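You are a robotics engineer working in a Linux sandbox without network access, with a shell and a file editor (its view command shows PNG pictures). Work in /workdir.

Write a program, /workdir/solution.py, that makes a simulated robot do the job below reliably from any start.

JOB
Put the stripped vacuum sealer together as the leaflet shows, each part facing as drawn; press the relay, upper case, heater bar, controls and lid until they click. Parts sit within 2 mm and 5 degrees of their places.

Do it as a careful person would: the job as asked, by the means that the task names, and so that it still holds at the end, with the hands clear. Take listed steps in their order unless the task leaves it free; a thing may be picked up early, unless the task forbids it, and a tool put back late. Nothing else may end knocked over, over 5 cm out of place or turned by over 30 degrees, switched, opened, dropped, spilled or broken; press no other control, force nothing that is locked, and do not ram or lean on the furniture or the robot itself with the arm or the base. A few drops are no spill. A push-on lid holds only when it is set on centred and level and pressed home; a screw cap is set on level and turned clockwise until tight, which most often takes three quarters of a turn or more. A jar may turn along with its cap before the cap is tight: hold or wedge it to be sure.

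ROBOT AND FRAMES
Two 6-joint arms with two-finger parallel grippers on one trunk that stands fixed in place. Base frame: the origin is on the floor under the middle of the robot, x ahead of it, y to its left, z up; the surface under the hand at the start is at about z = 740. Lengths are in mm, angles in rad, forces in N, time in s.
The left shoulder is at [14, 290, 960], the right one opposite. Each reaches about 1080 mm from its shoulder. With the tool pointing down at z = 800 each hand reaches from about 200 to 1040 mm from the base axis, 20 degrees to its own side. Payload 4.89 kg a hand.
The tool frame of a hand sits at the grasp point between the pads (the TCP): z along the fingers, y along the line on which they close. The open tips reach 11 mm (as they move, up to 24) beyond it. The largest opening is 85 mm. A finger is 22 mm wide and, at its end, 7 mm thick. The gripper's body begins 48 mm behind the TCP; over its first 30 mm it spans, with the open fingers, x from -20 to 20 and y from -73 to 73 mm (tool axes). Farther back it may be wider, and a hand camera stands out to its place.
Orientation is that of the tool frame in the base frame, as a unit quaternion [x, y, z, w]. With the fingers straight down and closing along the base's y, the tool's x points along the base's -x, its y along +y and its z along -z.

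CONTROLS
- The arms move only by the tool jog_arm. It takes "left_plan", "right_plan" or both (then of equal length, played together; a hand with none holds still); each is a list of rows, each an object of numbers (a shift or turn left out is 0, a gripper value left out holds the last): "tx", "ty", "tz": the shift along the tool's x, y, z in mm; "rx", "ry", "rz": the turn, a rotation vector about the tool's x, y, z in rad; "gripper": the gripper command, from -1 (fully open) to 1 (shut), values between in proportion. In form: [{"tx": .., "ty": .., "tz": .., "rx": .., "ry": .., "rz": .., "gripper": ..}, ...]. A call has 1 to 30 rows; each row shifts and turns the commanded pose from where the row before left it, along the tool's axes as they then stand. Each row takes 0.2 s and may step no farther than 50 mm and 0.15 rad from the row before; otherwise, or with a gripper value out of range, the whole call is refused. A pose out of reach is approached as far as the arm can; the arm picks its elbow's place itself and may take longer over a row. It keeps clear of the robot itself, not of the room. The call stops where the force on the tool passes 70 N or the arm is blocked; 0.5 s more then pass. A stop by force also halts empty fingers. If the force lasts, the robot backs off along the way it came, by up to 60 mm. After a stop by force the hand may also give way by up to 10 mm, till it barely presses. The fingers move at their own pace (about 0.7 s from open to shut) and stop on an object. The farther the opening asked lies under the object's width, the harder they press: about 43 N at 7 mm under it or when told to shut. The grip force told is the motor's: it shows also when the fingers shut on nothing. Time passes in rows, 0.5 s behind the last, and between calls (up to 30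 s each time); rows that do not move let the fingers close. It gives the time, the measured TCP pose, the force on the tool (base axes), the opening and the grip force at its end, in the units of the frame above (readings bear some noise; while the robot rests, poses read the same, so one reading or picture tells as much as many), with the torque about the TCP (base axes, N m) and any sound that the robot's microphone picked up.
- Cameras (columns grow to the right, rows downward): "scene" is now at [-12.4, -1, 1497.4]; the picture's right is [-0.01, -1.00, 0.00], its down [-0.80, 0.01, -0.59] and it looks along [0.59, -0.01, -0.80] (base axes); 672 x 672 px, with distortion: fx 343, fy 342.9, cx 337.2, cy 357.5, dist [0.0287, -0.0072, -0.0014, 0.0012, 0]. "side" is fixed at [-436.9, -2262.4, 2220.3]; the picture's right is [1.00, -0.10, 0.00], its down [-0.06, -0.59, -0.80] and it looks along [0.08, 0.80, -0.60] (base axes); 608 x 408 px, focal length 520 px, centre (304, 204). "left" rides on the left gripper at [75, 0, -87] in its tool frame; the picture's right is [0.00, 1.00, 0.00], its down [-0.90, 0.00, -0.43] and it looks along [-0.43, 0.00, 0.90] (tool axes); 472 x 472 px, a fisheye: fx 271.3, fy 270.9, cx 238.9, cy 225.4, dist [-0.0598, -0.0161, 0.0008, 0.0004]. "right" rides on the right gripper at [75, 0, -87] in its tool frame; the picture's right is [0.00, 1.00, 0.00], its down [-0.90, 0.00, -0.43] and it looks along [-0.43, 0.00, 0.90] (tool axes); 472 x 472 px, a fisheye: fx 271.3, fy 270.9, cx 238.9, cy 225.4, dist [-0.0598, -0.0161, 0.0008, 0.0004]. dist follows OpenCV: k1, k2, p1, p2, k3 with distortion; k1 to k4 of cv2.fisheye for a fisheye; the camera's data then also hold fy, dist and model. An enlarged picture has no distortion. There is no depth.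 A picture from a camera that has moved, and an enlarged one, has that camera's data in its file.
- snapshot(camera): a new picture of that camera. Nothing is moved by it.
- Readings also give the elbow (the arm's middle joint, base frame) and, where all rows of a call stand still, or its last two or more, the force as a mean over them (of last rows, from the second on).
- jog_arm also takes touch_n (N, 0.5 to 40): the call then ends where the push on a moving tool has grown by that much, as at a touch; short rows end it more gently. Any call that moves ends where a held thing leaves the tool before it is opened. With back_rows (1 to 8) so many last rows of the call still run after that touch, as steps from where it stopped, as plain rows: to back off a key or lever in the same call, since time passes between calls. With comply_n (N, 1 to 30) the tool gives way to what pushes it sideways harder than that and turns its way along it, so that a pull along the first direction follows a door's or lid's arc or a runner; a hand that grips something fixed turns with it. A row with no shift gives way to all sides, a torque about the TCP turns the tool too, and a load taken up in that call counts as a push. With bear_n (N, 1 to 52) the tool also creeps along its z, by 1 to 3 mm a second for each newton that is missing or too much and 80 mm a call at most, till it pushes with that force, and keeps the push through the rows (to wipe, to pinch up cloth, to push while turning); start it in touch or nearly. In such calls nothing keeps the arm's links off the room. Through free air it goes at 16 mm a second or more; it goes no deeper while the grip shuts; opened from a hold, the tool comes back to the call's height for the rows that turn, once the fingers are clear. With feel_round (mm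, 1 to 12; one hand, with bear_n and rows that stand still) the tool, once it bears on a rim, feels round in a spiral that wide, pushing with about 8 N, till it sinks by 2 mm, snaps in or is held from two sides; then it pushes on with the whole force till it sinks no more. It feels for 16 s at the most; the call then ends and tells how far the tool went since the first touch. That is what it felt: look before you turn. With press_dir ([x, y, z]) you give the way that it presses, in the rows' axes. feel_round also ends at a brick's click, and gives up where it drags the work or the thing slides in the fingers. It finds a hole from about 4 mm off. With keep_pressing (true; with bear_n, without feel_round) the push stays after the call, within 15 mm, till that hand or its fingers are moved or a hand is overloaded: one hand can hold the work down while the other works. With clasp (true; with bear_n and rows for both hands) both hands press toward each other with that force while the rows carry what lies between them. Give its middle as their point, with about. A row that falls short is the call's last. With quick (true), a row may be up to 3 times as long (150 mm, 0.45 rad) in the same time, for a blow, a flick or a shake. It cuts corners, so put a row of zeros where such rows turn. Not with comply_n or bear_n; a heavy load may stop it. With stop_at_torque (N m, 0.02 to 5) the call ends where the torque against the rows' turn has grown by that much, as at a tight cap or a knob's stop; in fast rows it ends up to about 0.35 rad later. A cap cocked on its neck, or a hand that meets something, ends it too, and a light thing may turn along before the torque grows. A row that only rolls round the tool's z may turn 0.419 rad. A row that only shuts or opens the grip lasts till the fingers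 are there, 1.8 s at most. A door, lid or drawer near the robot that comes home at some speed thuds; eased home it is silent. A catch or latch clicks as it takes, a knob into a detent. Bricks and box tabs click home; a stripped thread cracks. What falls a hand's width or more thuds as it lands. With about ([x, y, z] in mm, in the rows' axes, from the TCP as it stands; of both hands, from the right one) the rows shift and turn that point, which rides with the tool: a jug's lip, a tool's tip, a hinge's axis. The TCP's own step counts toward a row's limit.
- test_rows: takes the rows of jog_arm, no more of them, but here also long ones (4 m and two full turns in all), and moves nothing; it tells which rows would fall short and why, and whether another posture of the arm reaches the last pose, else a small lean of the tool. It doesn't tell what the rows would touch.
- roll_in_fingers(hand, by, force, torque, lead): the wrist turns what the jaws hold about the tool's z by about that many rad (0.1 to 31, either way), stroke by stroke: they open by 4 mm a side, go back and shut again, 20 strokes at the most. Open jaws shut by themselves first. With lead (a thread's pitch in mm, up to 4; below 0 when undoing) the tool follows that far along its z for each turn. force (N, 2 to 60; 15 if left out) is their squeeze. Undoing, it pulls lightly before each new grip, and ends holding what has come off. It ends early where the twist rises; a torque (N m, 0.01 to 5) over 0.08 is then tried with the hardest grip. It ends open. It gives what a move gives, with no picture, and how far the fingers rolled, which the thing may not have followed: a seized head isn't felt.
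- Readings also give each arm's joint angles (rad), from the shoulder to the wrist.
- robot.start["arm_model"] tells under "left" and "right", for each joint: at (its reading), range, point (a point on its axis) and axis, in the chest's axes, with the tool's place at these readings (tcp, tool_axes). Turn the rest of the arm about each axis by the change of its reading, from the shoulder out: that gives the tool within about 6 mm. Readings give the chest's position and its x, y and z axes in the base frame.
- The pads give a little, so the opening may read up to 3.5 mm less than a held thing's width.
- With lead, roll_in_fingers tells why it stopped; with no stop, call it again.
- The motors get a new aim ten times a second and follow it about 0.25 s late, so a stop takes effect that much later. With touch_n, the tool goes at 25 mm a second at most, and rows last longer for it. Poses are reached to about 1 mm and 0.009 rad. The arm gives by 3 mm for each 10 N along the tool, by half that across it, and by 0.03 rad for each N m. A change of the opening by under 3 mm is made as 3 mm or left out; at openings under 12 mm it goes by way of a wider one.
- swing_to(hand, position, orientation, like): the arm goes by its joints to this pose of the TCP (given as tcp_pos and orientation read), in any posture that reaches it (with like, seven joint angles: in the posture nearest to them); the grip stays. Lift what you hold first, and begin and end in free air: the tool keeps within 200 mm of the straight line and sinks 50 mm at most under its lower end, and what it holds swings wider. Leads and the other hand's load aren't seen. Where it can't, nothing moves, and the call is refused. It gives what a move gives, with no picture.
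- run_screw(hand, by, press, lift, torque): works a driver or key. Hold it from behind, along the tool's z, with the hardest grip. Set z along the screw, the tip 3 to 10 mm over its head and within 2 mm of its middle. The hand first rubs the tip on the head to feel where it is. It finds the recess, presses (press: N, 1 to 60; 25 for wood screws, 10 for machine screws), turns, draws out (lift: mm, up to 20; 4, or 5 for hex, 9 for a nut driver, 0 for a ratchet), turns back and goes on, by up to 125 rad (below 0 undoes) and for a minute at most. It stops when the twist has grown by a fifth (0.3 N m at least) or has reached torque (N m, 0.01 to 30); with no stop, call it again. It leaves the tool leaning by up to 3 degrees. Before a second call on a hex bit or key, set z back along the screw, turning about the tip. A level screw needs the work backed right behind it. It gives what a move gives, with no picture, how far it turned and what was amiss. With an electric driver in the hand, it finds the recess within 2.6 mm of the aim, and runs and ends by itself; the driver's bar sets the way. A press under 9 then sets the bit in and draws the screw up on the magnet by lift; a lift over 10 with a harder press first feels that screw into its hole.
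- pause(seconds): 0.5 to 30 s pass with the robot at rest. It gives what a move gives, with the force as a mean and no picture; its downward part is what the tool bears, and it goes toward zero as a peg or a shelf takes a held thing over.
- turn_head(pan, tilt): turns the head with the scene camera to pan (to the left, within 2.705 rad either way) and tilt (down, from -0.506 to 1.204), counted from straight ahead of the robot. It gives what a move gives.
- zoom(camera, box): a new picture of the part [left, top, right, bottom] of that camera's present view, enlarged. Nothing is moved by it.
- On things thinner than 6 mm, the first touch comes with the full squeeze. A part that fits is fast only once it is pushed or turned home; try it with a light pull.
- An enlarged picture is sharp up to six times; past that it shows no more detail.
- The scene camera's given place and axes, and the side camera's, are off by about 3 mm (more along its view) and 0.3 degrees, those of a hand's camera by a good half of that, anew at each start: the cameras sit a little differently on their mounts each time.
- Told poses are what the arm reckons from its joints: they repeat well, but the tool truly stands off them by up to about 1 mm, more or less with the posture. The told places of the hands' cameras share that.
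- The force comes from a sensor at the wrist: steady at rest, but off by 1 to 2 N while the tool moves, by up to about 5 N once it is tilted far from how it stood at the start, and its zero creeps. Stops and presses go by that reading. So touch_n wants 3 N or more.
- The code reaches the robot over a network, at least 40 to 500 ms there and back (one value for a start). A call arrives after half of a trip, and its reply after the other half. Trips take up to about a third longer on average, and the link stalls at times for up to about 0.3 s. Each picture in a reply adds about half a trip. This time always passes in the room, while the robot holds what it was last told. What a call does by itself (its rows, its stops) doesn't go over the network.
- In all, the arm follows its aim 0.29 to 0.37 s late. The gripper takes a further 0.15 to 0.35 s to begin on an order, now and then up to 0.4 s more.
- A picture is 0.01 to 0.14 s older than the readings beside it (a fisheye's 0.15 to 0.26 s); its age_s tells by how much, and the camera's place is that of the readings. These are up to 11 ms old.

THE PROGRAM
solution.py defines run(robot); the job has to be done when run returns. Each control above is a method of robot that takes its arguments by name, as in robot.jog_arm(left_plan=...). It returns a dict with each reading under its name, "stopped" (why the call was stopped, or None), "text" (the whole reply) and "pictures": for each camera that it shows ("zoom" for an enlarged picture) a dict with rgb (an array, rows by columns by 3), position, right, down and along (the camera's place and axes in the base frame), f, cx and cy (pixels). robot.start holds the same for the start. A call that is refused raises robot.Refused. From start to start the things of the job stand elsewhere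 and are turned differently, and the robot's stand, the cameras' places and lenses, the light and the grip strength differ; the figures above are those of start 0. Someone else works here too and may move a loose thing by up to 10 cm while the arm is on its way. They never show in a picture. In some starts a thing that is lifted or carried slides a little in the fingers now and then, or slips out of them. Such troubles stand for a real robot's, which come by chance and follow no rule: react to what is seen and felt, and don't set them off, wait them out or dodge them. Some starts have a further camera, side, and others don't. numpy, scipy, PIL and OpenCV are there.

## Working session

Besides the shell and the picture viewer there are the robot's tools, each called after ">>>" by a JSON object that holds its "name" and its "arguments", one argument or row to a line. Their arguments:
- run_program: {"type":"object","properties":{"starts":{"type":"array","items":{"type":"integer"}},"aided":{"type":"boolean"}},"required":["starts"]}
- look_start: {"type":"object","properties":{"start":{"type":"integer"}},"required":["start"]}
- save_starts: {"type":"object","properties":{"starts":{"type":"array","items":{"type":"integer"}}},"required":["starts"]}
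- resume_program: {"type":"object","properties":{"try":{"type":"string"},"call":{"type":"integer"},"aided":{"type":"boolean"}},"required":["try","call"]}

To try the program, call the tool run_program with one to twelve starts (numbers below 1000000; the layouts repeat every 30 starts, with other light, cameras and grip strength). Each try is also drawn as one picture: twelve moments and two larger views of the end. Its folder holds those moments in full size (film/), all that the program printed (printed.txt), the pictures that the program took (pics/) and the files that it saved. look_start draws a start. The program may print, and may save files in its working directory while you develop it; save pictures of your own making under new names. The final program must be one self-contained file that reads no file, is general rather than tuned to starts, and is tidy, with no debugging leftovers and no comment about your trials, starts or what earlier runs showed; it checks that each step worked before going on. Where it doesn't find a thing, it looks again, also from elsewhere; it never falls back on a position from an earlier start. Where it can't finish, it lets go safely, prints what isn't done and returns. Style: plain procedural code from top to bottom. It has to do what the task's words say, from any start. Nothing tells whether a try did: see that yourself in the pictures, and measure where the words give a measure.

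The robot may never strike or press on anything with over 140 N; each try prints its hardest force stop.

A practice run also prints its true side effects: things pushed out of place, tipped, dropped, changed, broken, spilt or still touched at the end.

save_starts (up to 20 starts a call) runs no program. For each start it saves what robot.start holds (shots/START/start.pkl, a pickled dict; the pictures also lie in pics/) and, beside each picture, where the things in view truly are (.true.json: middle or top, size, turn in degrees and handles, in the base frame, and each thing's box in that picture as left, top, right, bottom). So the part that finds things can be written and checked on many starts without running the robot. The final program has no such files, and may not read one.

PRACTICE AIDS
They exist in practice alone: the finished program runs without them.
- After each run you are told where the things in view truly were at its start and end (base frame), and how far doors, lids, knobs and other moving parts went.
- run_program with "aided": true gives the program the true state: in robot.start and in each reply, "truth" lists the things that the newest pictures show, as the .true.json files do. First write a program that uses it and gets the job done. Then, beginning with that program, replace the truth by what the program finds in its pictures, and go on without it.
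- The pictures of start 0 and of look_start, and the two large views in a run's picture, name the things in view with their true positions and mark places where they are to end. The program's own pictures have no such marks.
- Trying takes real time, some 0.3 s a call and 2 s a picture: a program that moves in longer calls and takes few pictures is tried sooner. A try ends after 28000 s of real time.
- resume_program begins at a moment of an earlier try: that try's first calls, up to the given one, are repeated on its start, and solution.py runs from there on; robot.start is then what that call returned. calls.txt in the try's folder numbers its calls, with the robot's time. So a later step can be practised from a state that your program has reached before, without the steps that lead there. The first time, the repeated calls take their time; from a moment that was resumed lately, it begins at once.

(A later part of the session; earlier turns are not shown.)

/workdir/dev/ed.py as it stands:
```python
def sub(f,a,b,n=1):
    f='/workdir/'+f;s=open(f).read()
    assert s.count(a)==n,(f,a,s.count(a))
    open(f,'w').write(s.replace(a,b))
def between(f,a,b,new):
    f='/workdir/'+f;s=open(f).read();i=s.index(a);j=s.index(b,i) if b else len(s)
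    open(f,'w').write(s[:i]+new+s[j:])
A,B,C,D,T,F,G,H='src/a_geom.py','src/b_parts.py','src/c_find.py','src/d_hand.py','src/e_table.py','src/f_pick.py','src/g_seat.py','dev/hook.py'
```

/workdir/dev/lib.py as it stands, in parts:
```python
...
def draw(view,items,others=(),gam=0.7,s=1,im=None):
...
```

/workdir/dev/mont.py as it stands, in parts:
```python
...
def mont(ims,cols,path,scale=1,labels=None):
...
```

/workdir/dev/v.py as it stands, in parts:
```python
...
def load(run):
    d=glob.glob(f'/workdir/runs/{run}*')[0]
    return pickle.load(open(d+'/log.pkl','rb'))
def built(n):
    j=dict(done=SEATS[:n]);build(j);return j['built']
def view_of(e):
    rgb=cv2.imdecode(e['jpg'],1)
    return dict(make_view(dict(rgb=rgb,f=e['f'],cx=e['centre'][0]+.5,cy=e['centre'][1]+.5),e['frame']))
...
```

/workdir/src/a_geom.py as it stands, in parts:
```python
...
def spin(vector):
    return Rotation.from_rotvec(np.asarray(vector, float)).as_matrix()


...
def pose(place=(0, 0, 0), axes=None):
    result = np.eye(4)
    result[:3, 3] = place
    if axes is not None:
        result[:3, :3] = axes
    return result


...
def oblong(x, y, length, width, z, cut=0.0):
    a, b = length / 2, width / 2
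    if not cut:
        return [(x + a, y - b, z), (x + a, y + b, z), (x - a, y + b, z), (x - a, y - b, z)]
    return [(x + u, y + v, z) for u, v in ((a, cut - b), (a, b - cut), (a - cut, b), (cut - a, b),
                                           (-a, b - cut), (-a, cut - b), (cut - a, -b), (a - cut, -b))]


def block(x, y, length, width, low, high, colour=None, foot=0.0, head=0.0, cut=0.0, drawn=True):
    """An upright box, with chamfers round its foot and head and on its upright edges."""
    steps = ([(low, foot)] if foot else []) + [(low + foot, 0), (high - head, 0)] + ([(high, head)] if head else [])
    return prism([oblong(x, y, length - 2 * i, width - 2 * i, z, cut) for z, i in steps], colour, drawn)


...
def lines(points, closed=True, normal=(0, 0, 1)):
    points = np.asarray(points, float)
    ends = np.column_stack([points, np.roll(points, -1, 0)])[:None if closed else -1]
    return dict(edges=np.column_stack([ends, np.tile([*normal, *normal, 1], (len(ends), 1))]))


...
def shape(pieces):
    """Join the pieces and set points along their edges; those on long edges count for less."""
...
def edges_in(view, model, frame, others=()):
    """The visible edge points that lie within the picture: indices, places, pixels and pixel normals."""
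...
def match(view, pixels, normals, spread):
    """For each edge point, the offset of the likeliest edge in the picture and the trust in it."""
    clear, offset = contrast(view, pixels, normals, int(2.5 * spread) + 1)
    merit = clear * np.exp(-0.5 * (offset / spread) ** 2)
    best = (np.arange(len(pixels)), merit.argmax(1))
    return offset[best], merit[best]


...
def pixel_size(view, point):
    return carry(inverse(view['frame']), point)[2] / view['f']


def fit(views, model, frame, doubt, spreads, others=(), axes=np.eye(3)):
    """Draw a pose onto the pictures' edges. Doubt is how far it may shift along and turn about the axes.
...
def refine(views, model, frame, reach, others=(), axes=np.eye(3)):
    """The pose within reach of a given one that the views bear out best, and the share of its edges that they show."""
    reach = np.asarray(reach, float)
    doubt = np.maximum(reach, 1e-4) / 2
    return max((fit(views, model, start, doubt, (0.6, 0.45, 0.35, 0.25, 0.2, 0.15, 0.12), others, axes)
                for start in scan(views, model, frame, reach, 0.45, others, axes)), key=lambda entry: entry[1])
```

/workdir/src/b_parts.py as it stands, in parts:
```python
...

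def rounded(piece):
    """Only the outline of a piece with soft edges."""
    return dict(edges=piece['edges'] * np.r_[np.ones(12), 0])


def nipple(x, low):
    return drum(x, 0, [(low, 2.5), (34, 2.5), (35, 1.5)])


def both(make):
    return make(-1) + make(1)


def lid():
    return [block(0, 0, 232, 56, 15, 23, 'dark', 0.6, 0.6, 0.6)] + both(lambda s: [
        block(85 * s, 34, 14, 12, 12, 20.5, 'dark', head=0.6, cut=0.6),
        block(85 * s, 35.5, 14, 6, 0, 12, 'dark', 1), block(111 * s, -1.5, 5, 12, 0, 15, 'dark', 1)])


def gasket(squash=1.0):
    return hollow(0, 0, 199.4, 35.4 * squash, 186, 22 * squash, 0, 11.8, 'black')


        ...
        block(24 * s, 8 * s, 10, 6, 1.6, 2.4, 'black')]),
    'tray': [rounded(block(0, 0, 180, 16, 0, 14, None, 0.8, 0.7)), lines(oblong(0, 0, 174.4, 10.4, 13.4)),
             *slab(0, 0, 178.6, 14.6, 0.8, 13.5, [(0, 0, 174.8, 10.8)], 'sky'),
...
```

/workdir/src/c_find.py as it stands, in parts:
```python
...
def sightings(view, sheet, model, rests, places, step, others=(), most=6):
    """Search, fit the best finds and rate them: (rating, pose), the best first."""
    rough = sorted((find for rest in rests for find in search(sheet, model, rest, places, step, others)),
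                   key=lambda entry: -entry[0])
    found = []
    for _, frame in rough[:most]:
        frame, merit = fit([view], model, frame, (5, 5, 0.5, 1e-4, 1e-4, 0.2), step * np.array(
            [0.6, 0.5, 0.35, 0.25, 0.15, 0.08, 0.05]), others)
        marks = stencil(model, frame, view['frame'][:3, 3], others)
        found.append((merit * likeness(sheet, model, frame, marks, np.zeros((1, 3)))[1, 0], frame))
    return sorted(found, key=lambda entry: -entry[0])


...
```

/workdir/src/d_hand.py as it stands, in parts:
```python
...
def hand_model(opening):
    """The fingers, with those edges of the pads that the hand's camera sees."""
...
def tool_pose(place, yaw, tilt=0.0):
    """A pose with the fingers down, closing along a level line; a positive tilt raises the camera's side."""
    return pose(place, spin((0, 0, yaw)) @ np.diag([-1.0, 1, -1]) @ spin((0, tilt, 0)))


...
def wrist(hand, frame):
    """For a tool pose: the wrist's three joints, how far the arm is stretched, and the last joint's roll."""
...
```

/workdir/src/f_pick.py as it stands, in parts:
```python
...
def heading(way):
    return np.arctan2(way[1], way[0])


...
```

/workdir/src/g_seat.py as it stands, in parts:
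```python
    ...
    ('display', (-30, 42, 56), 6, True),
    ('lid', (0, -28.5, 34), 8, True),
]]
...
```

View /workdir/pics/m.png

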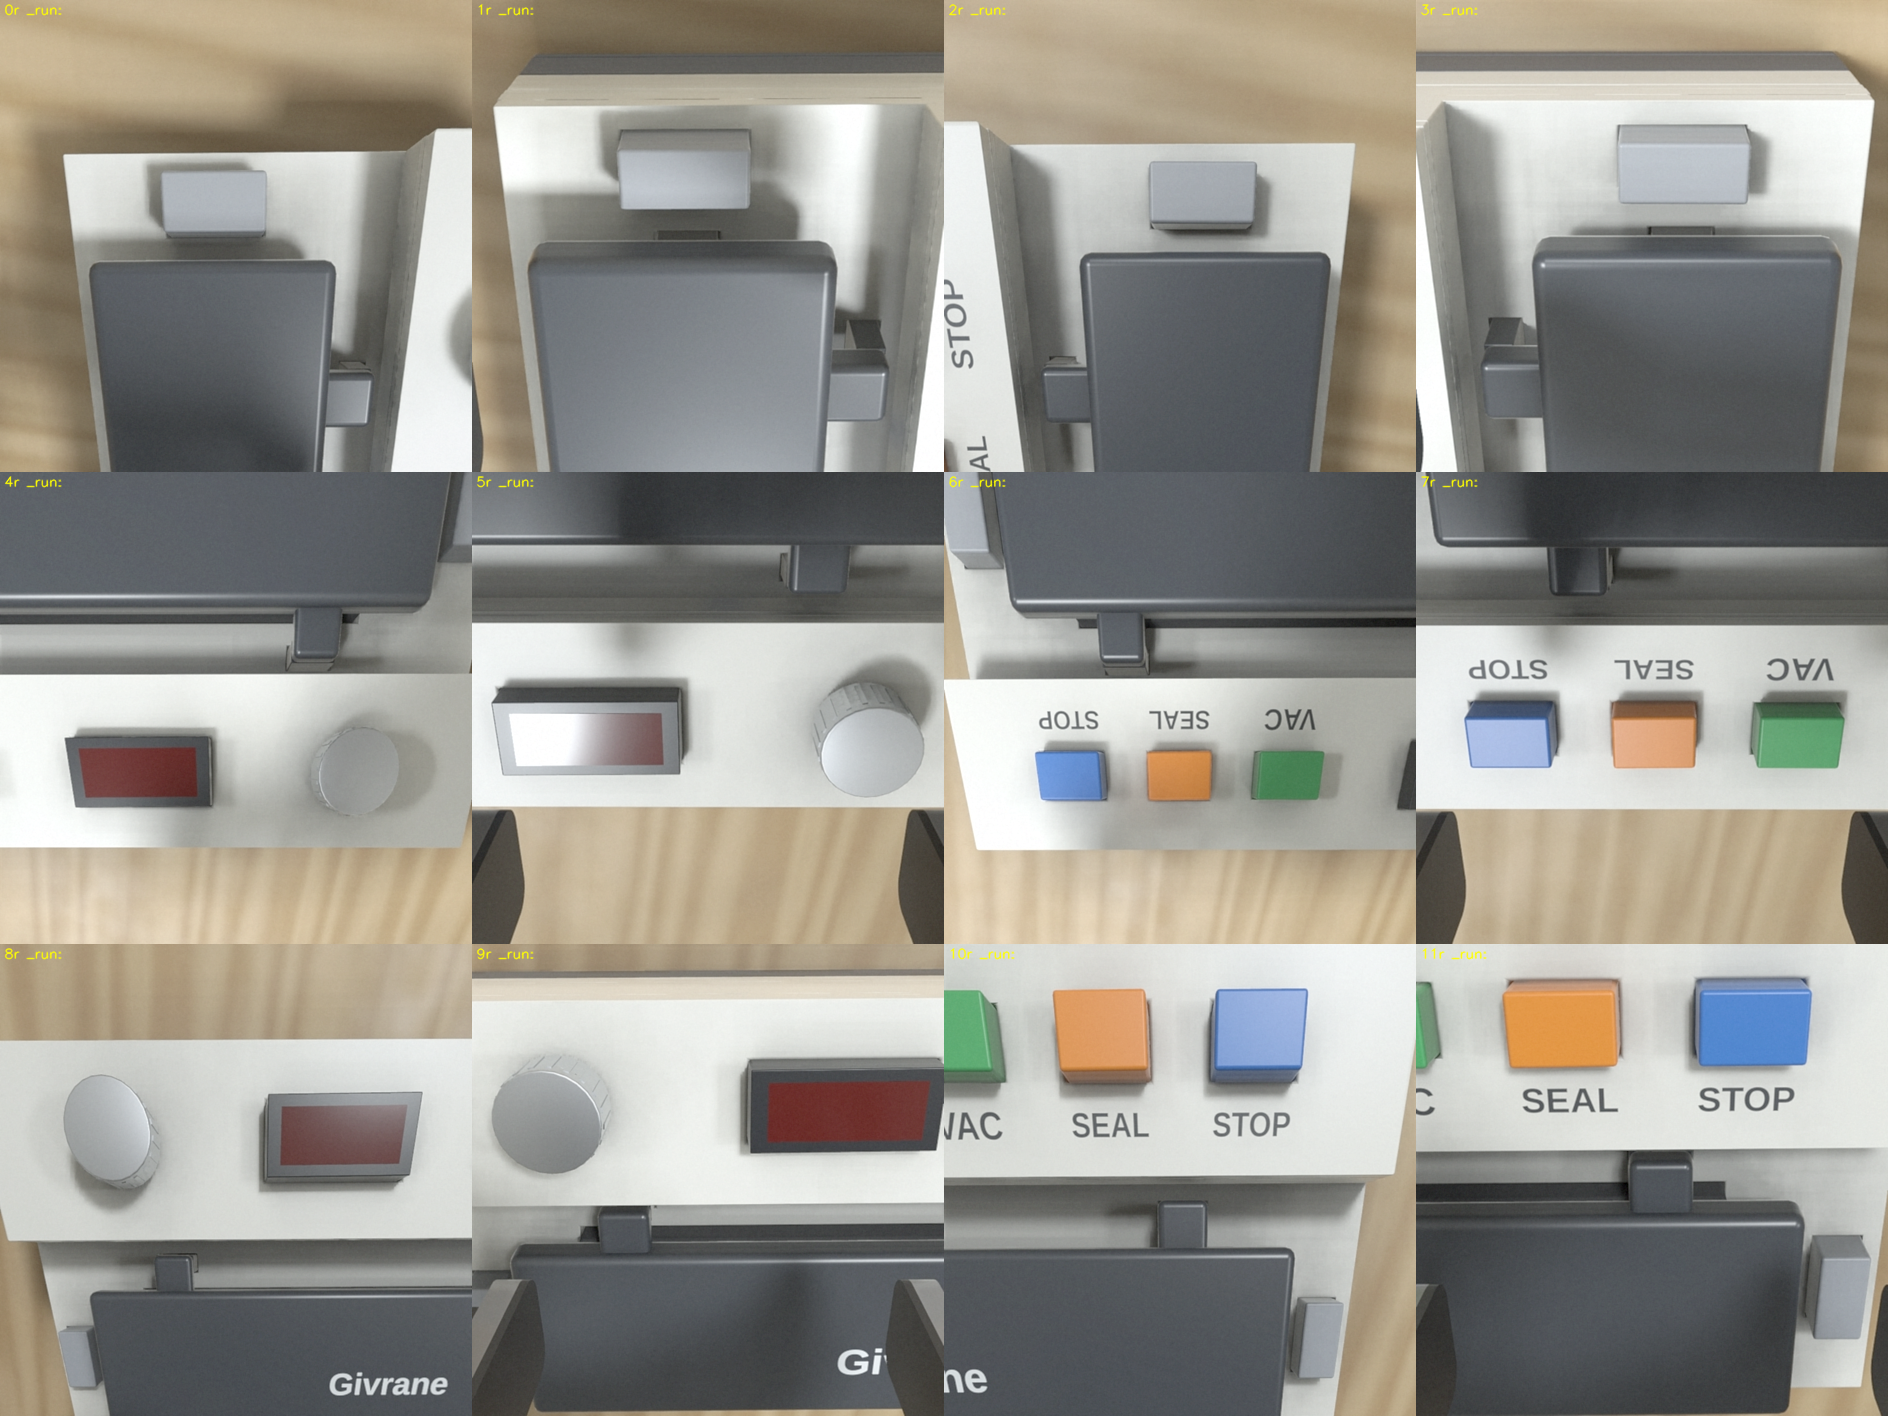

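```bash
cd /workdir/dev; cat > m7.py <<'E'
from v import *
from scipy.optimize import minimize
def soft(*a,**k):
    p=block(*a,**k);return dict(p,edges=p['edges']*np.r_[np.ones(12),0])
def mk(p):
    c=.586*p['r'];c2=.586*p['r2']
    return shape([soft(0,p['y'],p['L'],p['W'],p['lo'],p['hi'],'dark',c,c,c)]+both(lambda s:[
      soft(p['tx']*s,(p['te']-6)/2,p['tw'],p['te']+6,p['tlo'],p['thi'],'dark',c2,c2,c2),
      block(85*s,7,p['lw'],p['ll'],36,p['tlo']+1,'dark'),block(111*s,-30,5,12,36,p['lo'],'dark')]))
p=dict(y=-30.7,L=232,W=56,lo=51,hi=59,r=1.5,tx=85,te=11,tw=14,tlo=48,thi=56.5,r2=1,lw=14,ll=6)
V=load('015')['views'];B=built(18);data=[]
for e in V:
    v=view_of(e);c=e['fits'][0][1]
    h=(hand_model(e['width']),e['tool'])
    f,m=refine([v],B,e['fits'][0][2],(1.5,1.5,0,0,0,.004),[h,(mk(p),c)])
    f,m=fit([v],B,f,(1,1,.5,.002,.002,.004),(.3,.2,.15,.12),[h,(mk(p),c)])
    data.append((v,f,[h,(B,f)]));print(e['id'],round(m,2),f[:3,3])
def score(p,sp):
    M=mk(p);t=0;n=0
    for v,f,o in data:
        seen,pts,px,nn=edges_in(v,M,f,o)
        if len(seen)<2: continue
        _,tr=match(v,px,nn,max(sp/pixel_size(v,pts.mean(0)),1.1));w=M['weight'][seen]
        t+=(tr*w).sum();n+=w.sum()
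    return t/n
for sp,st in((1,.5),(.6,.3),(.3,.15),(.15,.1)):
    best=score(p,sp)
    for it in range(3):
        for k in p:
            for d in(st,-st):
                while True:
                    q=dict(p,**{k:p[k]+d})
                    if q['r']<.2 or q['r2']<.2: break
                    s=score(q,sp)
                    if s>best+1e-4: best,p=s,q
                    else: break
    print(sp,round(best,3),{k:round(x,2) for k,x in p.items()})
M=mk(p)
mont([draw(v,[(M,f)],o,s=1) for v,f,o in data],4,'/workdir/pics/m.png',1,['']*12)
E
time python3 m7.py
```

```text
0 0.68 [541.62 -49.85 740.01]
1 0.63 [541.19 -50.3  740.36]
2 0.78 [542.17 -50.17 740.21]
3 0.67 [542.26 -50.09 739.99]
4 0.71 [541.74 -50.44 740.5 ]
5 0.72 [542.05 -50.19 740.35]
6 0.74 [541.77 -50.48 740.23]
7 0.66 [541.66 -50.87 740.35]
8 0.75 [541.87 -49.91 740.21]
9 0.66 [542.11 -49.48 740.21]
10 0.68 [541.46 -49.63 740.16]
11 0.67 [541.42 -49.34 740.24]
1 0.933 {'y': -30.7, 'L': 233.0, 'W': 56, 'lo': 49.5, 'hi': 61.0, 'r': 2.5, 'tx': 85.0, 'te': 9.0, 'tw': 13.0, 'tlo': 50.5, 'thi': 57.5, 'r2': 1, 'lw': 13.0, 'll': 6.5}
0.6 0.879 {'y': -30.7, 'L': 233.0, 'W': 56, 'lo': 49.8, 'hi': 61.3, 'r': 2.5, 'tx': 85.0, 'te': 8.7, 'tw': 13.3, 'tlo': 50.8, 'thi': 58.1, 'r2': 1.0, 'lw': 13.3, 'll': 6.5}
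0.3 0.749 {'y': -30.55, 'L': 233.0, 'W': 56, 'lo': 49.8, 'hi': 61.3, 'r': 2.5, 'tx': 85.0, 'te': 8.7, 'tw': 13.3, 'tlo': 50.65, 'thi': 58.1, 'r2': 1.0, 'lw': 13.3, 'll': 6.5}
0.15 0.719 {'y': -30.65, 'L': 233.1, 'W': 56.2, 'lo': 49.7, 'hi': 61.2, 'r': 2.8, 'tx': 85.0, 'te': 8.7, 'tw': 13.3, 'tlo': 50.65, 'thi': 58.1, 'r2': 0.9, 'lw': 13.3, 'll': 6.5}
real	0m14.662s
user	0m14.243s
sys	0m0.234s
```

View /workdir/pics/m.png

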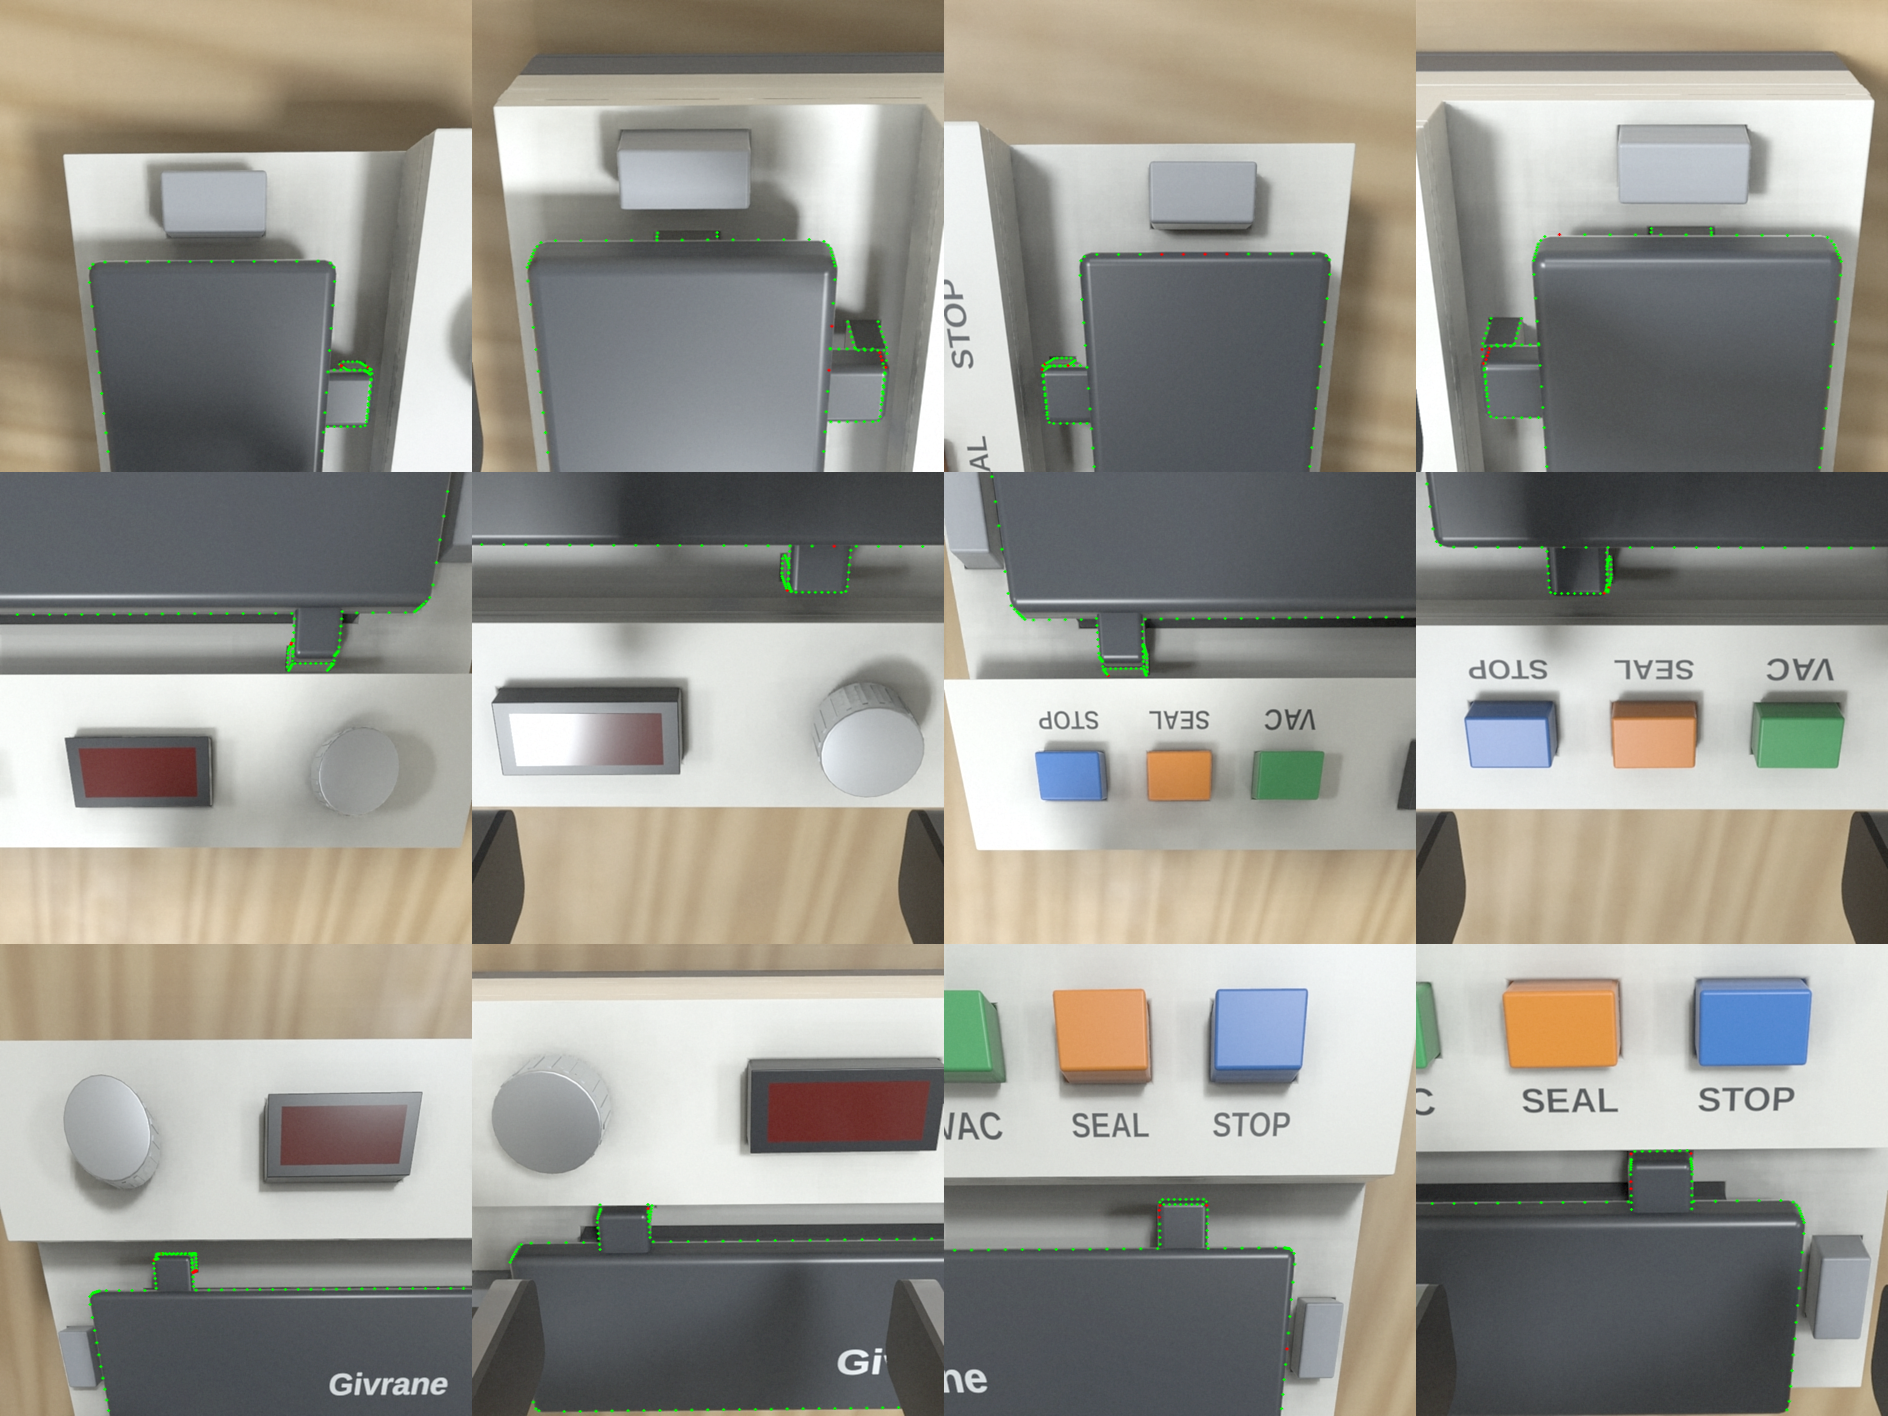

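```bash
cd /workdir/dev; cat > m8.py <<'E'
from v import *
def soft(*a,**k):
    p=block(*a,**k);return dict(p,edges=p['edges']*np.r_[np.ones(12),0])
def mk(p):
    c=.586*p['r'];c2=.586*p['r2'];z=p['z']
    return shape([soft(0,0,p['L'],p['W'],p['lo']-z,p['hi']-z,'dark',c,c,c)]+both(lambda s:[
      soft(85*s,(p['te']+26)/2,p['tw'],p['te']-26,p['tlo']-z,p['thi']-z,'dark',c2,c2,c2),
      block(85*s,p['ly'],p['lw'],p['ll'],0,p['tlo']+1-z,'dark',.8),block(p['sx']*s,p['sy'],p['sw'],p['sl'],0,p['lo']-z,'dark',.8)]))
p=dict(z=36,L=233,W=56,lo=50,hi=61,r=2.5,te=39.5,tw=13.5,tlo=50.5,thi=58,r2=1,ly=37,lw=14,ll=6,sx=111,sy=0,sw=5,sl=12)
V=load('015')['views'];B=built(18);data=[];groups=[]
off=pose((0,-30.6,36))
for e in V:
    v=view_of(e);c=e['fits'][0][1]
    h=(hand_model(e['width']),e['tool'])
    f,m=refine([v],B,e['fits'][0][2],(1.5,1.5,0,0,0,.004),[h,(mk(p),c@off)])
    f,m=fit([v],B,f,(1,1,.5,.002,.002,.004),(.3,.2,.15,.12),[h,(mk(p),c@off)])
    data.append((v,f,[h,(B,f)]))
for s in range(3):
    for who in('locate','take'):
        es=[e for e in load('014_start%d'%s)['views'] if e['tag']==who+':lid' and e['fits']]
        f=max(es[0]['fits'],key=lambda x:x[3])[2].copy();f[2,3]=740
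        groups.append([[view_of(e) for e in es],f,[(hand_model(es[0]['width']),es[0]['tool'])]])
def terms(M,v,f,o,sp):
    seen,pts,px,nn=edges_in(v,M,f,o)
    if len(seen)<2: return np.zeros(2)
    _,tr=match(v,px,nn,max(sp/pixel_size(v,pts.mean(0)),1.1));w=M['weight'][seen]
    return np.array([(tr*w).sum(),w.sum()])
def score(p,sp,refit=False):
    M=mk(p);t=sum(terms(M,v,f@pose((p['dx'],p['dy'],p['z'])),o,sp) for v,f,o in data)
    u=0
    for g in groups:
        f=fit(g[0],M,g[1],(1,1,1e-4,1e-4,1e-4,.01),(sp,),g[2])[0]
        if refit: g[1]=f=refine(g[0],M,g[1],(4,2,0,0,0,.02),g[2],spin((0,0,heading(g[1][:3,0]))))[0]
        u=u+sum(terms(M,v,f,g[2],sp) for v in g[0])
    if refit: print('  ',t[0]/t[1],u[0]/u[1])
    return (t[0]+u[0])/(t[1]+u[1])
p.update(dx=0,dy=-30.6)
for sp,st in((.8,.5),(.5,.3),(.3,.15),(.15,.1)):
    for it in range(2):
        score(p,sp,True);best=score(p,sp)
        for k in p:
            for d in(st,-st):
                while True:
                    q=dict(p,**{k:p[k]+d})
                    if q['r']<.2 or q['r2']<.2: break
                    s=score(q,sp)
                    if s>best+2e-4: best,p=s,q
                    else: break
    print(sp,round(best,3),{k:round(x,2) for k,x in p.items()})
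M=mk(p)
mont([draw(v,[(M,f)],o,s=1) for vs,f,o in groups for v in vs],4,'/workdir/pics/m.png',1,['']*12)
E
time python3 m8.py
```

```text
   0.901307713839695 0.855161323563075
   0.9033764018118451 0.8544059067669094
0.8 0.876 {'z': 35.5, 'L': 233, 'W': 56, 'lo': 49.5, 'hi': 61, 'r': 2.5, 'te': 39.5, 'tw': 13.5, 'tlo': 51.0, 'thi': 58, 'r2': 1, 'ly': 37, 'lw': 14, 'll': 6, 'sx': 111, 'sy': 0.5, 'sw': 5, 'sl': 12, 'dx': 0, 'dy': -30.6}
   0.8289487074268214 0.8101706151597545
   0.8358342551800167 0.8085026745838554
0.5 0.822 {'z': 35.5, 'L': 233, 'W': 56, 'lo': 49.5, 'hi': 61, 'r': 2.5, 'te': 39.8, 'tw': 13.5, 'tlo': 51.0, 'thi': 58, 'r2': 1.3, 'ly': 37.3, 'lw': 14, 'll': 6, 'sx': 111, 'sy': 0.5, 'sw': 5, 'sl': 12, 'dx': 0, 'dy': -30.6}
   0.709726297086974 0.8027031644500181
   0.7212224739758853 0.8061090166797967
0.3 0.78 {'z': 35.5, 'L': 233.15, 'W': 56.15, 'lo': 49.8, 'hi': 61, 'r': 2.8, 'te': 39.95, 'tw': 13.5, 'tlo': 51.0, 'thi': 58, 'r2': 1.45, 'ly': 37.3, 'lw': 14.15, 'll': 5.85, 'sx': 111, 'sy': 0.65, 'sw': 5, 'sl': 12, 'dx': 0, 'dy': -30.6}
   0.687169992101093 0.8164049361754575
   0.7008898888916162 0.8194650469239149
0.15 0.773 {'z': 35.6, 'L': 233.25, 'W': 56.25, 'lo': 49.8, 'hi': 61, 'r': 2.9, 'te': 40.05, 'tw': 13.4, 'tlo': 51.0, 'thi': 58, 'r2': 1.45, 'ly': 37.3, 'lw': 14.15, 'll': 5.85, 'sx': 111, 'sy': 0.65, 'sw': 5, 'sl': 12, 'dx': 0, 'dy': -30.6}
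real	0m34.136s
user	0m33.119s
sys	0m0.486s
```

View /workdir/pics/m.png

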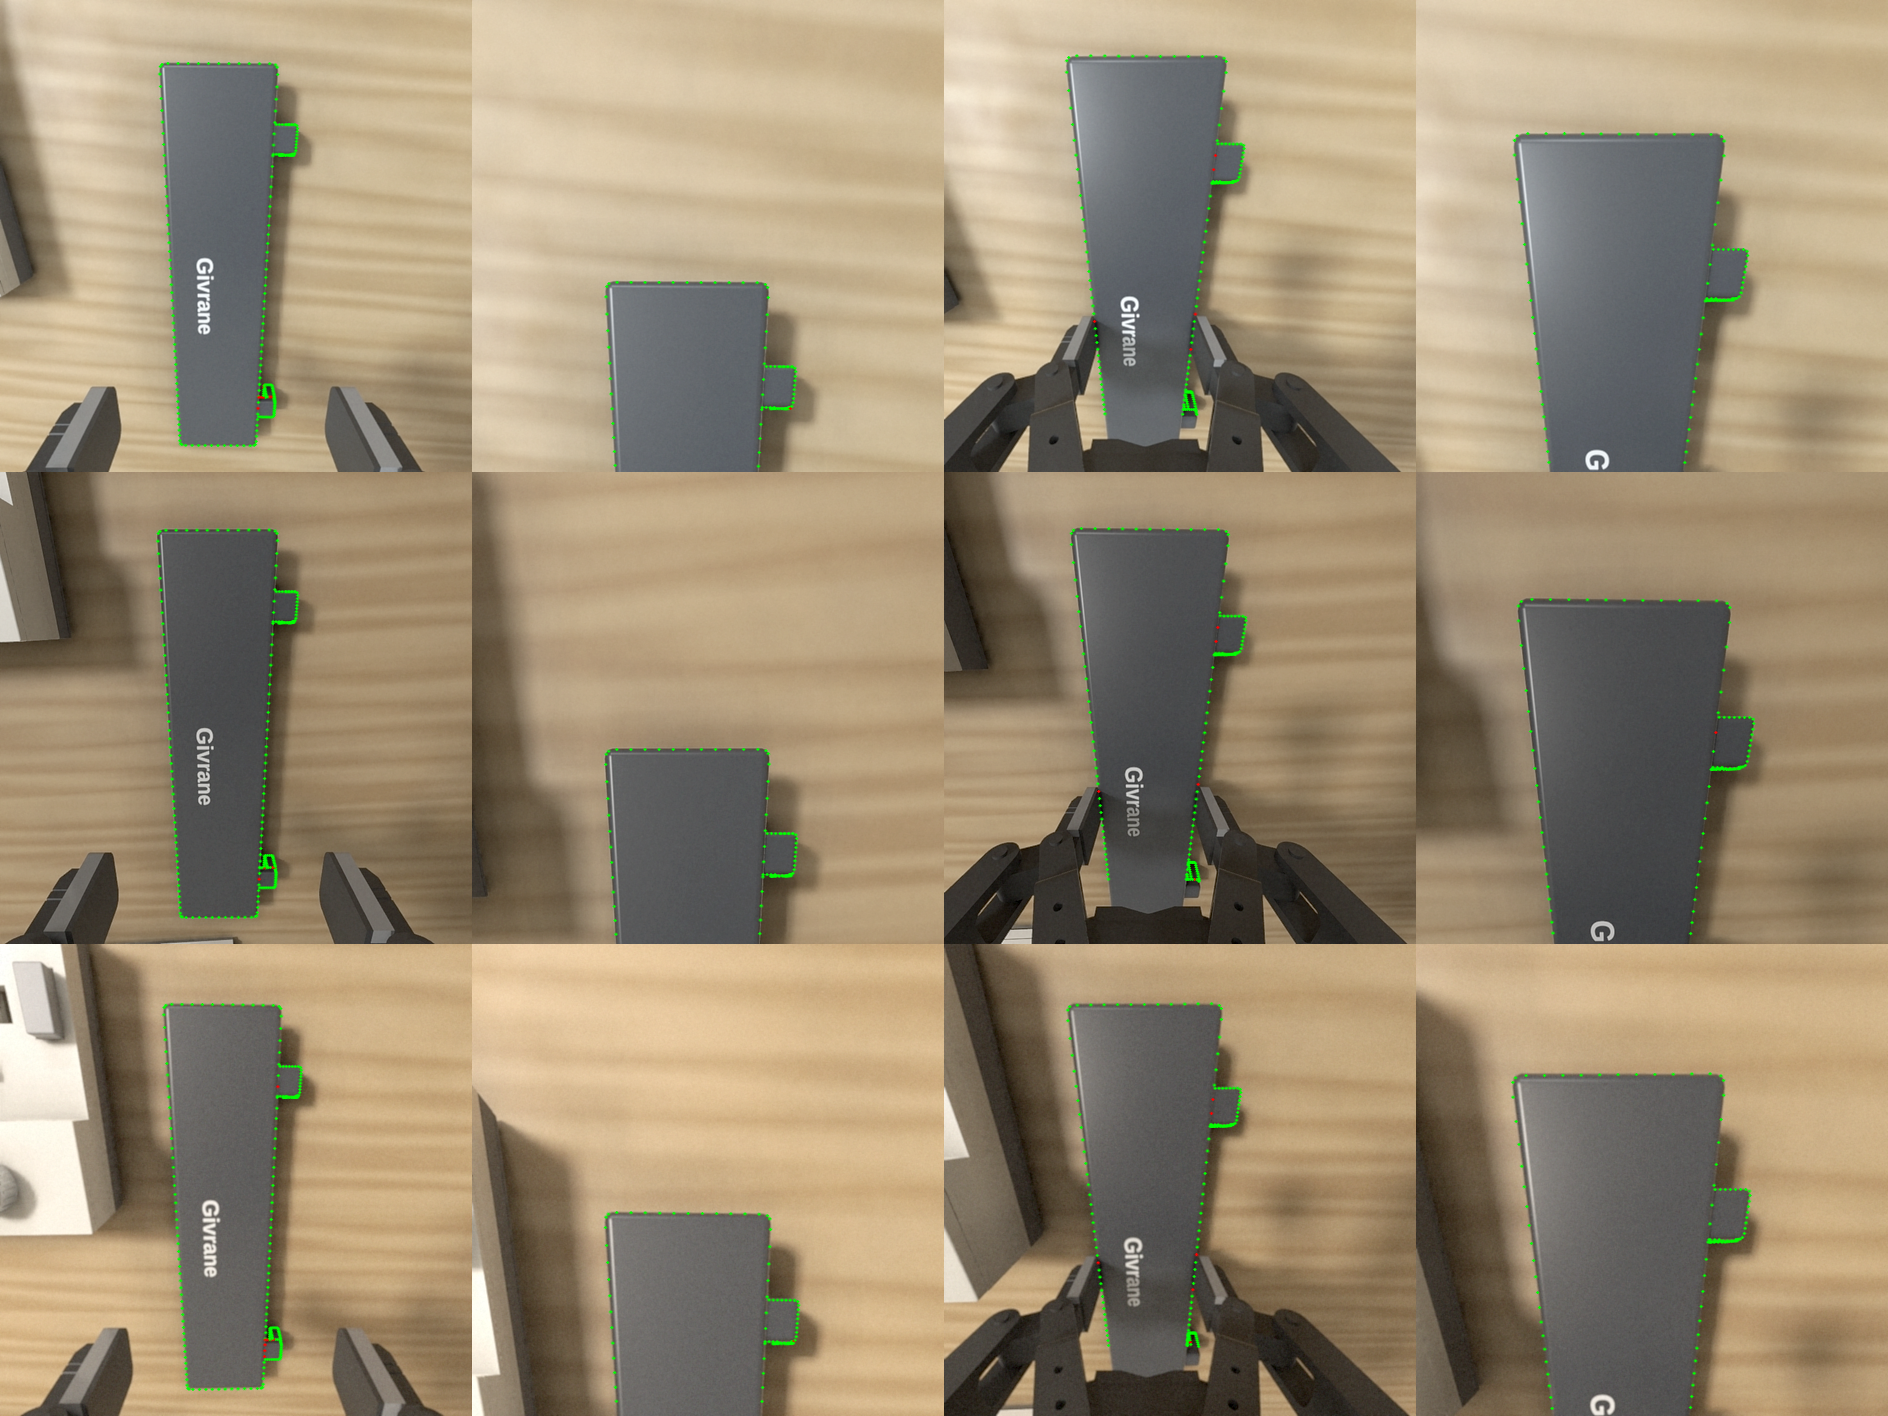

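```bash
cd /workdir/dev; cat > e6.py <<'E'
from ed import *
between(B,'def rounded(piece):','def nipple','''def rounded(piece):
    """A piece with soft edges, of which only the outline shows."""
    return dict(piece, edges=piece['edges'] * np.r_[np.ones(12), 0])


''')
between(B,'def lid():','def gasket','''def lid():
    return [rounded(block(0, 0, 233.2, 56.2, 14.2, 25.4, 'dark', 1.7, 1.7, 1.7))] + both(lambda s: [
        rounded(block(85 * s, 33, 13.4, 14, 15.4, 22.4, 'dark', 0.8, 0.8, 0.8)),
        block(85 * s, 37.3, 14, 6, 0, 16.4, 'dark', 0.8), block(111 * s, 0.5, 5, 12, 0, 14.2, 'dark', 0.8)])


''')
sub(B,"[rounded(block(0, 0, 180, 16, 0, 14, None, 0.8, 0.7)), lines(oblong(0, 0, 174.4, 10.4, 13.4)),","[dict(edges=rounded(block(0, 0, 180, 16, 0, 14, None, 0.8, 0.7))['edges']),\n             lines(oblong(0, 0, 174.4, 10.4, 13.4)),")
sub(G,"('lid', (0, -28.5, 34), 8, True)","('lid', (0, -30.4, 35.6), 6.4, True)")
sub(C,"(5, 5, 0.5, 1e-4, 1e-4, 0.2)","(5, 5, 1e-4, 1e-4, 1e-4, 0.2)")
E
python3 e6.py
cat > m9.py <<'E'
from v import *
def soft(*a,**k): return rounded(block(*a,**k))
def mk(p,mode):
    b=block(0,0,p['L'],p['W'],0,p['H'],'blue',p['f'],p['h'],p['c'])
    if mode==0: return shape([b])
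    if mode==1: return shape([rounded(b)])
    if mode==2: return shape([rounded(b),lines(oblong(0,0,p['L']-p['i'],p['W']-p['i'],p['H']+.01))])
G=[]
for s in range(3):
    V=load('014_start%d'%s)['views']
    for e in V:
        if e['tag'].endswith(' key') and e['fits'] and e['tag'].split(':')[0] in('locate','take'):
            x=max(e['fits'],key=lambda x:x[3]);f=x[2].copy();f[2,3]=740
            if f[2,2]>.9: G.append((view_of(e),f,[(hand_model(e['width']),e['tool'])],e['tag'][0]))
def score(p,mode,sp):
    M=mk(p,mode);return np.array([fit([v],M,f,(1,1,1e-4,1e-4,1e-4,.02),(.4,.25,sp,sp),o)[1] for v,f,o,t in G])
T=np.array([g[3]=='t' for g in G])
for mode in range(3):
    p=dict(L=20,W=14,H=14,f=1.2,h=.5,c=.5,i=1)
    for sp,st in((.2,.3),(.12,.1)):
        best=score(p,mode,sp).mean()
        for k in p:
            for d in(st,-st):
                while True:
                    q=dict(p,**{k:p[k]+d})
                    if q[k]<.05: break
                    s=score(q,mode,sp).mean()
                    if s>best+1e-3: best,p=s,q
                    else: break
    s=score(p,mode,.12);print(mode,s[T].round(2),s[~T].mean().round(2),{k:round(x,2) for k,x in p.items()})
M=mk(p,2)
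mont([draw(v,[(M,fit([v],M,f,(1,1,1e-4,1e-4,1e-4,.02),(.4,.25,.12),o)[0])],o,s=1) for v,f,o,t in G if t=='t'][:8],4,'/workdir/pics/m.png',1,['']*12)
E
time python3 m9.py
cat > r1.py <<'E'
from lib import *
out=pickle.load(open('/workdir/runs/015_start0/reach.pkl','rb'))
import collections
g=collections.defaultdict(list)
for tilt,yw,x,y,bad,t in out: g[tilt,yw,y].append((x,'every row is in reach' not in t))
for (tilt,yw,y),l in g.items():
    bad=[x for x,b in l if b]
    if bad:
        x=max(bad);w=wrist('right',tool_pose((x,y,770),np.radians(yw),tilt));print(tilt,yw,y,'%.0f'%x,'ok',min([round(x) for x,b in l if not b]+[999]),'st %.0f roll %.1f'%(w['stretch'],w['roll']),w['joints'].round().astype(int).tolist())
E
python3 r1.py
```

```text
0 [0.74 0.63 0.68 0.5  0.61 0.56 0.75 0.63 0.67] 0.77 {'L': 20.1, 'W': 14.2, 'H': 13.5, 'f': 1.2, 'h': 0.1, 'c': 0.1, 'i': 1}
1 [0.8  0.75 0.75 0.48 0.73 0.6  0.77 0.67 0.83] 0.85 {'L': 20, 'W': 14, 'H': 14, 'f': 1.2, 'h': 0.5, 'c': 0.6, 'i': 1}
2 [0.63 0.65 0.7  0.44 0.59 0.6  0.8  0.63 0.72] 0.85 {'L': 20, 'W': 14.1, 'H': 14, 'f': 1.4, 'h': 0.4, 'c': 0.7, 'i': 0.1}
0 0 -500 318 ok 331 st 144 roll 0.8 [[318, -500, 1012], [249, -427, 1012], [152, -518, 1012]]
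0 0 -350 318 ok 331 st 141 roll 0.3 [[318, -350, 1012], [221, -325, 1012], [187, -453, 1012]]
0 0 -200 208 ok 221 st 139 roll -0.5 [[208, -200, 1012], [118, -244, 1012], [176, -364, 1012]]
-0.62 -90 -500 331 ok 345 st 146 roll -1.2 [[331, -359, 967], [237, -332, 948], [200, -460, 948]]
-0.62 -90 -350 235 ok 249 st 146 roll -2.0 [[235, -209, 967], [145, -244, 992], [193, -369, 992]]
-0.62 -90 -200 221 ok 235 st 288 roll -2.5 [[221, -59, 967], [160, -124, 1013], [256, -216, 1013]]
-0.62 -90 -50 221 ok 235 st 437 roll -2.7 [[221, 91, 967], [176, 18, 1019], [289, -52, 1019]]
-0.62 -45 -500 428 ok 441 st 158 roll -0.3 [[328, -401, 967], [253, -365, 911], [196, -485, 911]]
-0.62 -45 -350 372 ok 386 st 148 roll -0.8 [[273, -251, 967], [182, -265, 928], [203, -397, 928]]
-0.62 -45 -200 262 ok 276 st 208 roll -1.7 [[163, -101, 967], [97, -176, 972], [197, -264, 972]]
-0.62 -45 -50 262 ok 276 st 365 roll -1.9 [[163, 49, 967], [116, -37, 987], [233, -100, 987]]
-0.62 0 -500 455 ok 469 st 146 roll 0.7 [[314, -500, 967], [253, -434, 923], [155, -524, 923]]
-0.62 0 -350 455 ok 469 st 154 roll 0.2 [[314, -350, 967], [235, -329, 910], [200, -458, 910]]
-0.62 0 -200 345 ok 359 st 150 roll -0.4 [[204, -200, 967], [129, -237, 913], [188, -357, 913]]
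-0.62 0 -50 290 ok 304 st 265 roll -0.9 [[149, -50, 967], [97, -127, 930], [208, -202, 930]]
-0.62 45 -500 359 ok 372 st 143 roll 2.1 [[259, -599, 967], [230, -509, 998], [103, -551, 998]]
-0.62 45 -350 441 ok 455 st 151 roll 1.3 [[342, -449, 967], [260, -394, 953], [185, -504, 953]]
-0.62 45 -200 400 ok 414 st 148 roll 0.7 [[301, -299, 967], [210, -295, 924], [203, -428, 924]]
-0.62 45 -50 262 ok 276 st 183 roll 0.0 [[163, -149, 967], [102, -204, 909], [191, -303, 909]]
-0.62 90 -500 221 ok 235 st 170 roll 3.0 [[221, -641, 967], [211, -560, 1025], [79, -576, 1025]]
-0.62 90 -350 318 ok 331 st 151 roll 2.5 [[317, -491, 967], [255, -427, 1012], [160, -521, 1012]]
-0.62 90 -200 318 ok 331 st 137 roll 1.8 [[317, -341, 967], [221, -319, 982], [192, -449, 982]]
-0.62 90 -50 221 ok 235 st 153 roll 1.0 [[221, -191, 967], [136, -233, 937], [195, -352, 937]]
0.95 -90 -500 221 ok 235 st 235 roll -0.1 [[221, -697, 911], [216, -639, 992], [83, -652, 992]]
0.95 -90 -350 290 ok 304 st 165 roll -0.3 [[290, -547, 911], [257, -492, 988], [143, -560, 988]]
0.95 -90 -200 331 ok 345 st 151 roll -0.9 [[331, -397, 911], [252, -361, 961], [197, -482, 961]]
0.95 -90 -50 276 ok 290 st 163 roll -1.9 [[276, -247, 911], [180, -264, 887], [203, -395, 887]]
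0.95 -45 -500 194 ok 208 st 266 roll 0.2 [[333, -639, 911], [304, -587, 991], [187, -651, 991]]
0.95 -45 -350 208 ok 221 st 207 roll -0.0 [[347, -489, 911], [302, -451, 992], [216, -553, 992]]
0.95 -45 -200 194 ok 208 st 188 roll -0.4 [[333, -339, 911], [269, -326, 987], [243, -457, 987]]
0.95 -45 -50 194 ok 208 st 247 roll -0.9 [[333, -189, 911], [253, -216, 964], [294, -342, 964]]
0.95 45 -500 194 ok 208 st 163 roll 0.8 [[333, -361, 911], [253, -338, 967], [216, -466, 967]]
0.95 45 -350 194 ok 208 st 255 roll 0.3 [[333, -211, 911], [271, -227, 988], [305, -356, 988]]
0.95 45 -200 194 ok 208 st 374 roll 0.1 [[333, -61, 911], [285, -95, 992], [363, -203, 992]]
0.95 45 -50 194 ok 208 st 505 roll -0.0 [[333, 89, 911], [294, 46, 992], [394, -43, 992]]
0.95 90 -500 318 ok 331 st 161 roll 1.7 [[318, -303, 911], [218, -297, 902], [209, -430, 902]]
0.95 90 -350 221 ok 235 st 203 roll 0.7 [[221, -153, 911], [155, -197, 972], [229, -308, 972]]
0.95 90 -200 221 ok 235 st 360 roll 0.4 [[221, -3, 911], [179, -56, 985], [284, -139, 985]]
0.95 90 -50 221 ok 235 st 512 roll 0.3 [[221, 147, 911], [191, 91, 988], [307, 27, 988]]
0.95 180 -500 538 ok 551 st 225 roll -2.6 [[341, -500, 911], [290, -452, 839], [198, -550, 839]]
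0.95 180 -350 510 ok 524 st 211 roll -3.0 [[313, -350, 911], [256, -335, 830], [221, -463, 830]]
0.95 180 -200 455 ok 469 st 241 roll 2.9 [[258, -200, 911], [201, -222, 831], [250, -346, 831]]
0.95 180 -50 441 ok 455 st 342 roll 2.6 [[244, -50, 911], [194, -100, 840], [288, -195, 840]]
real	0m10.849s
user	0m10.458s
sys	0m0.230s
```

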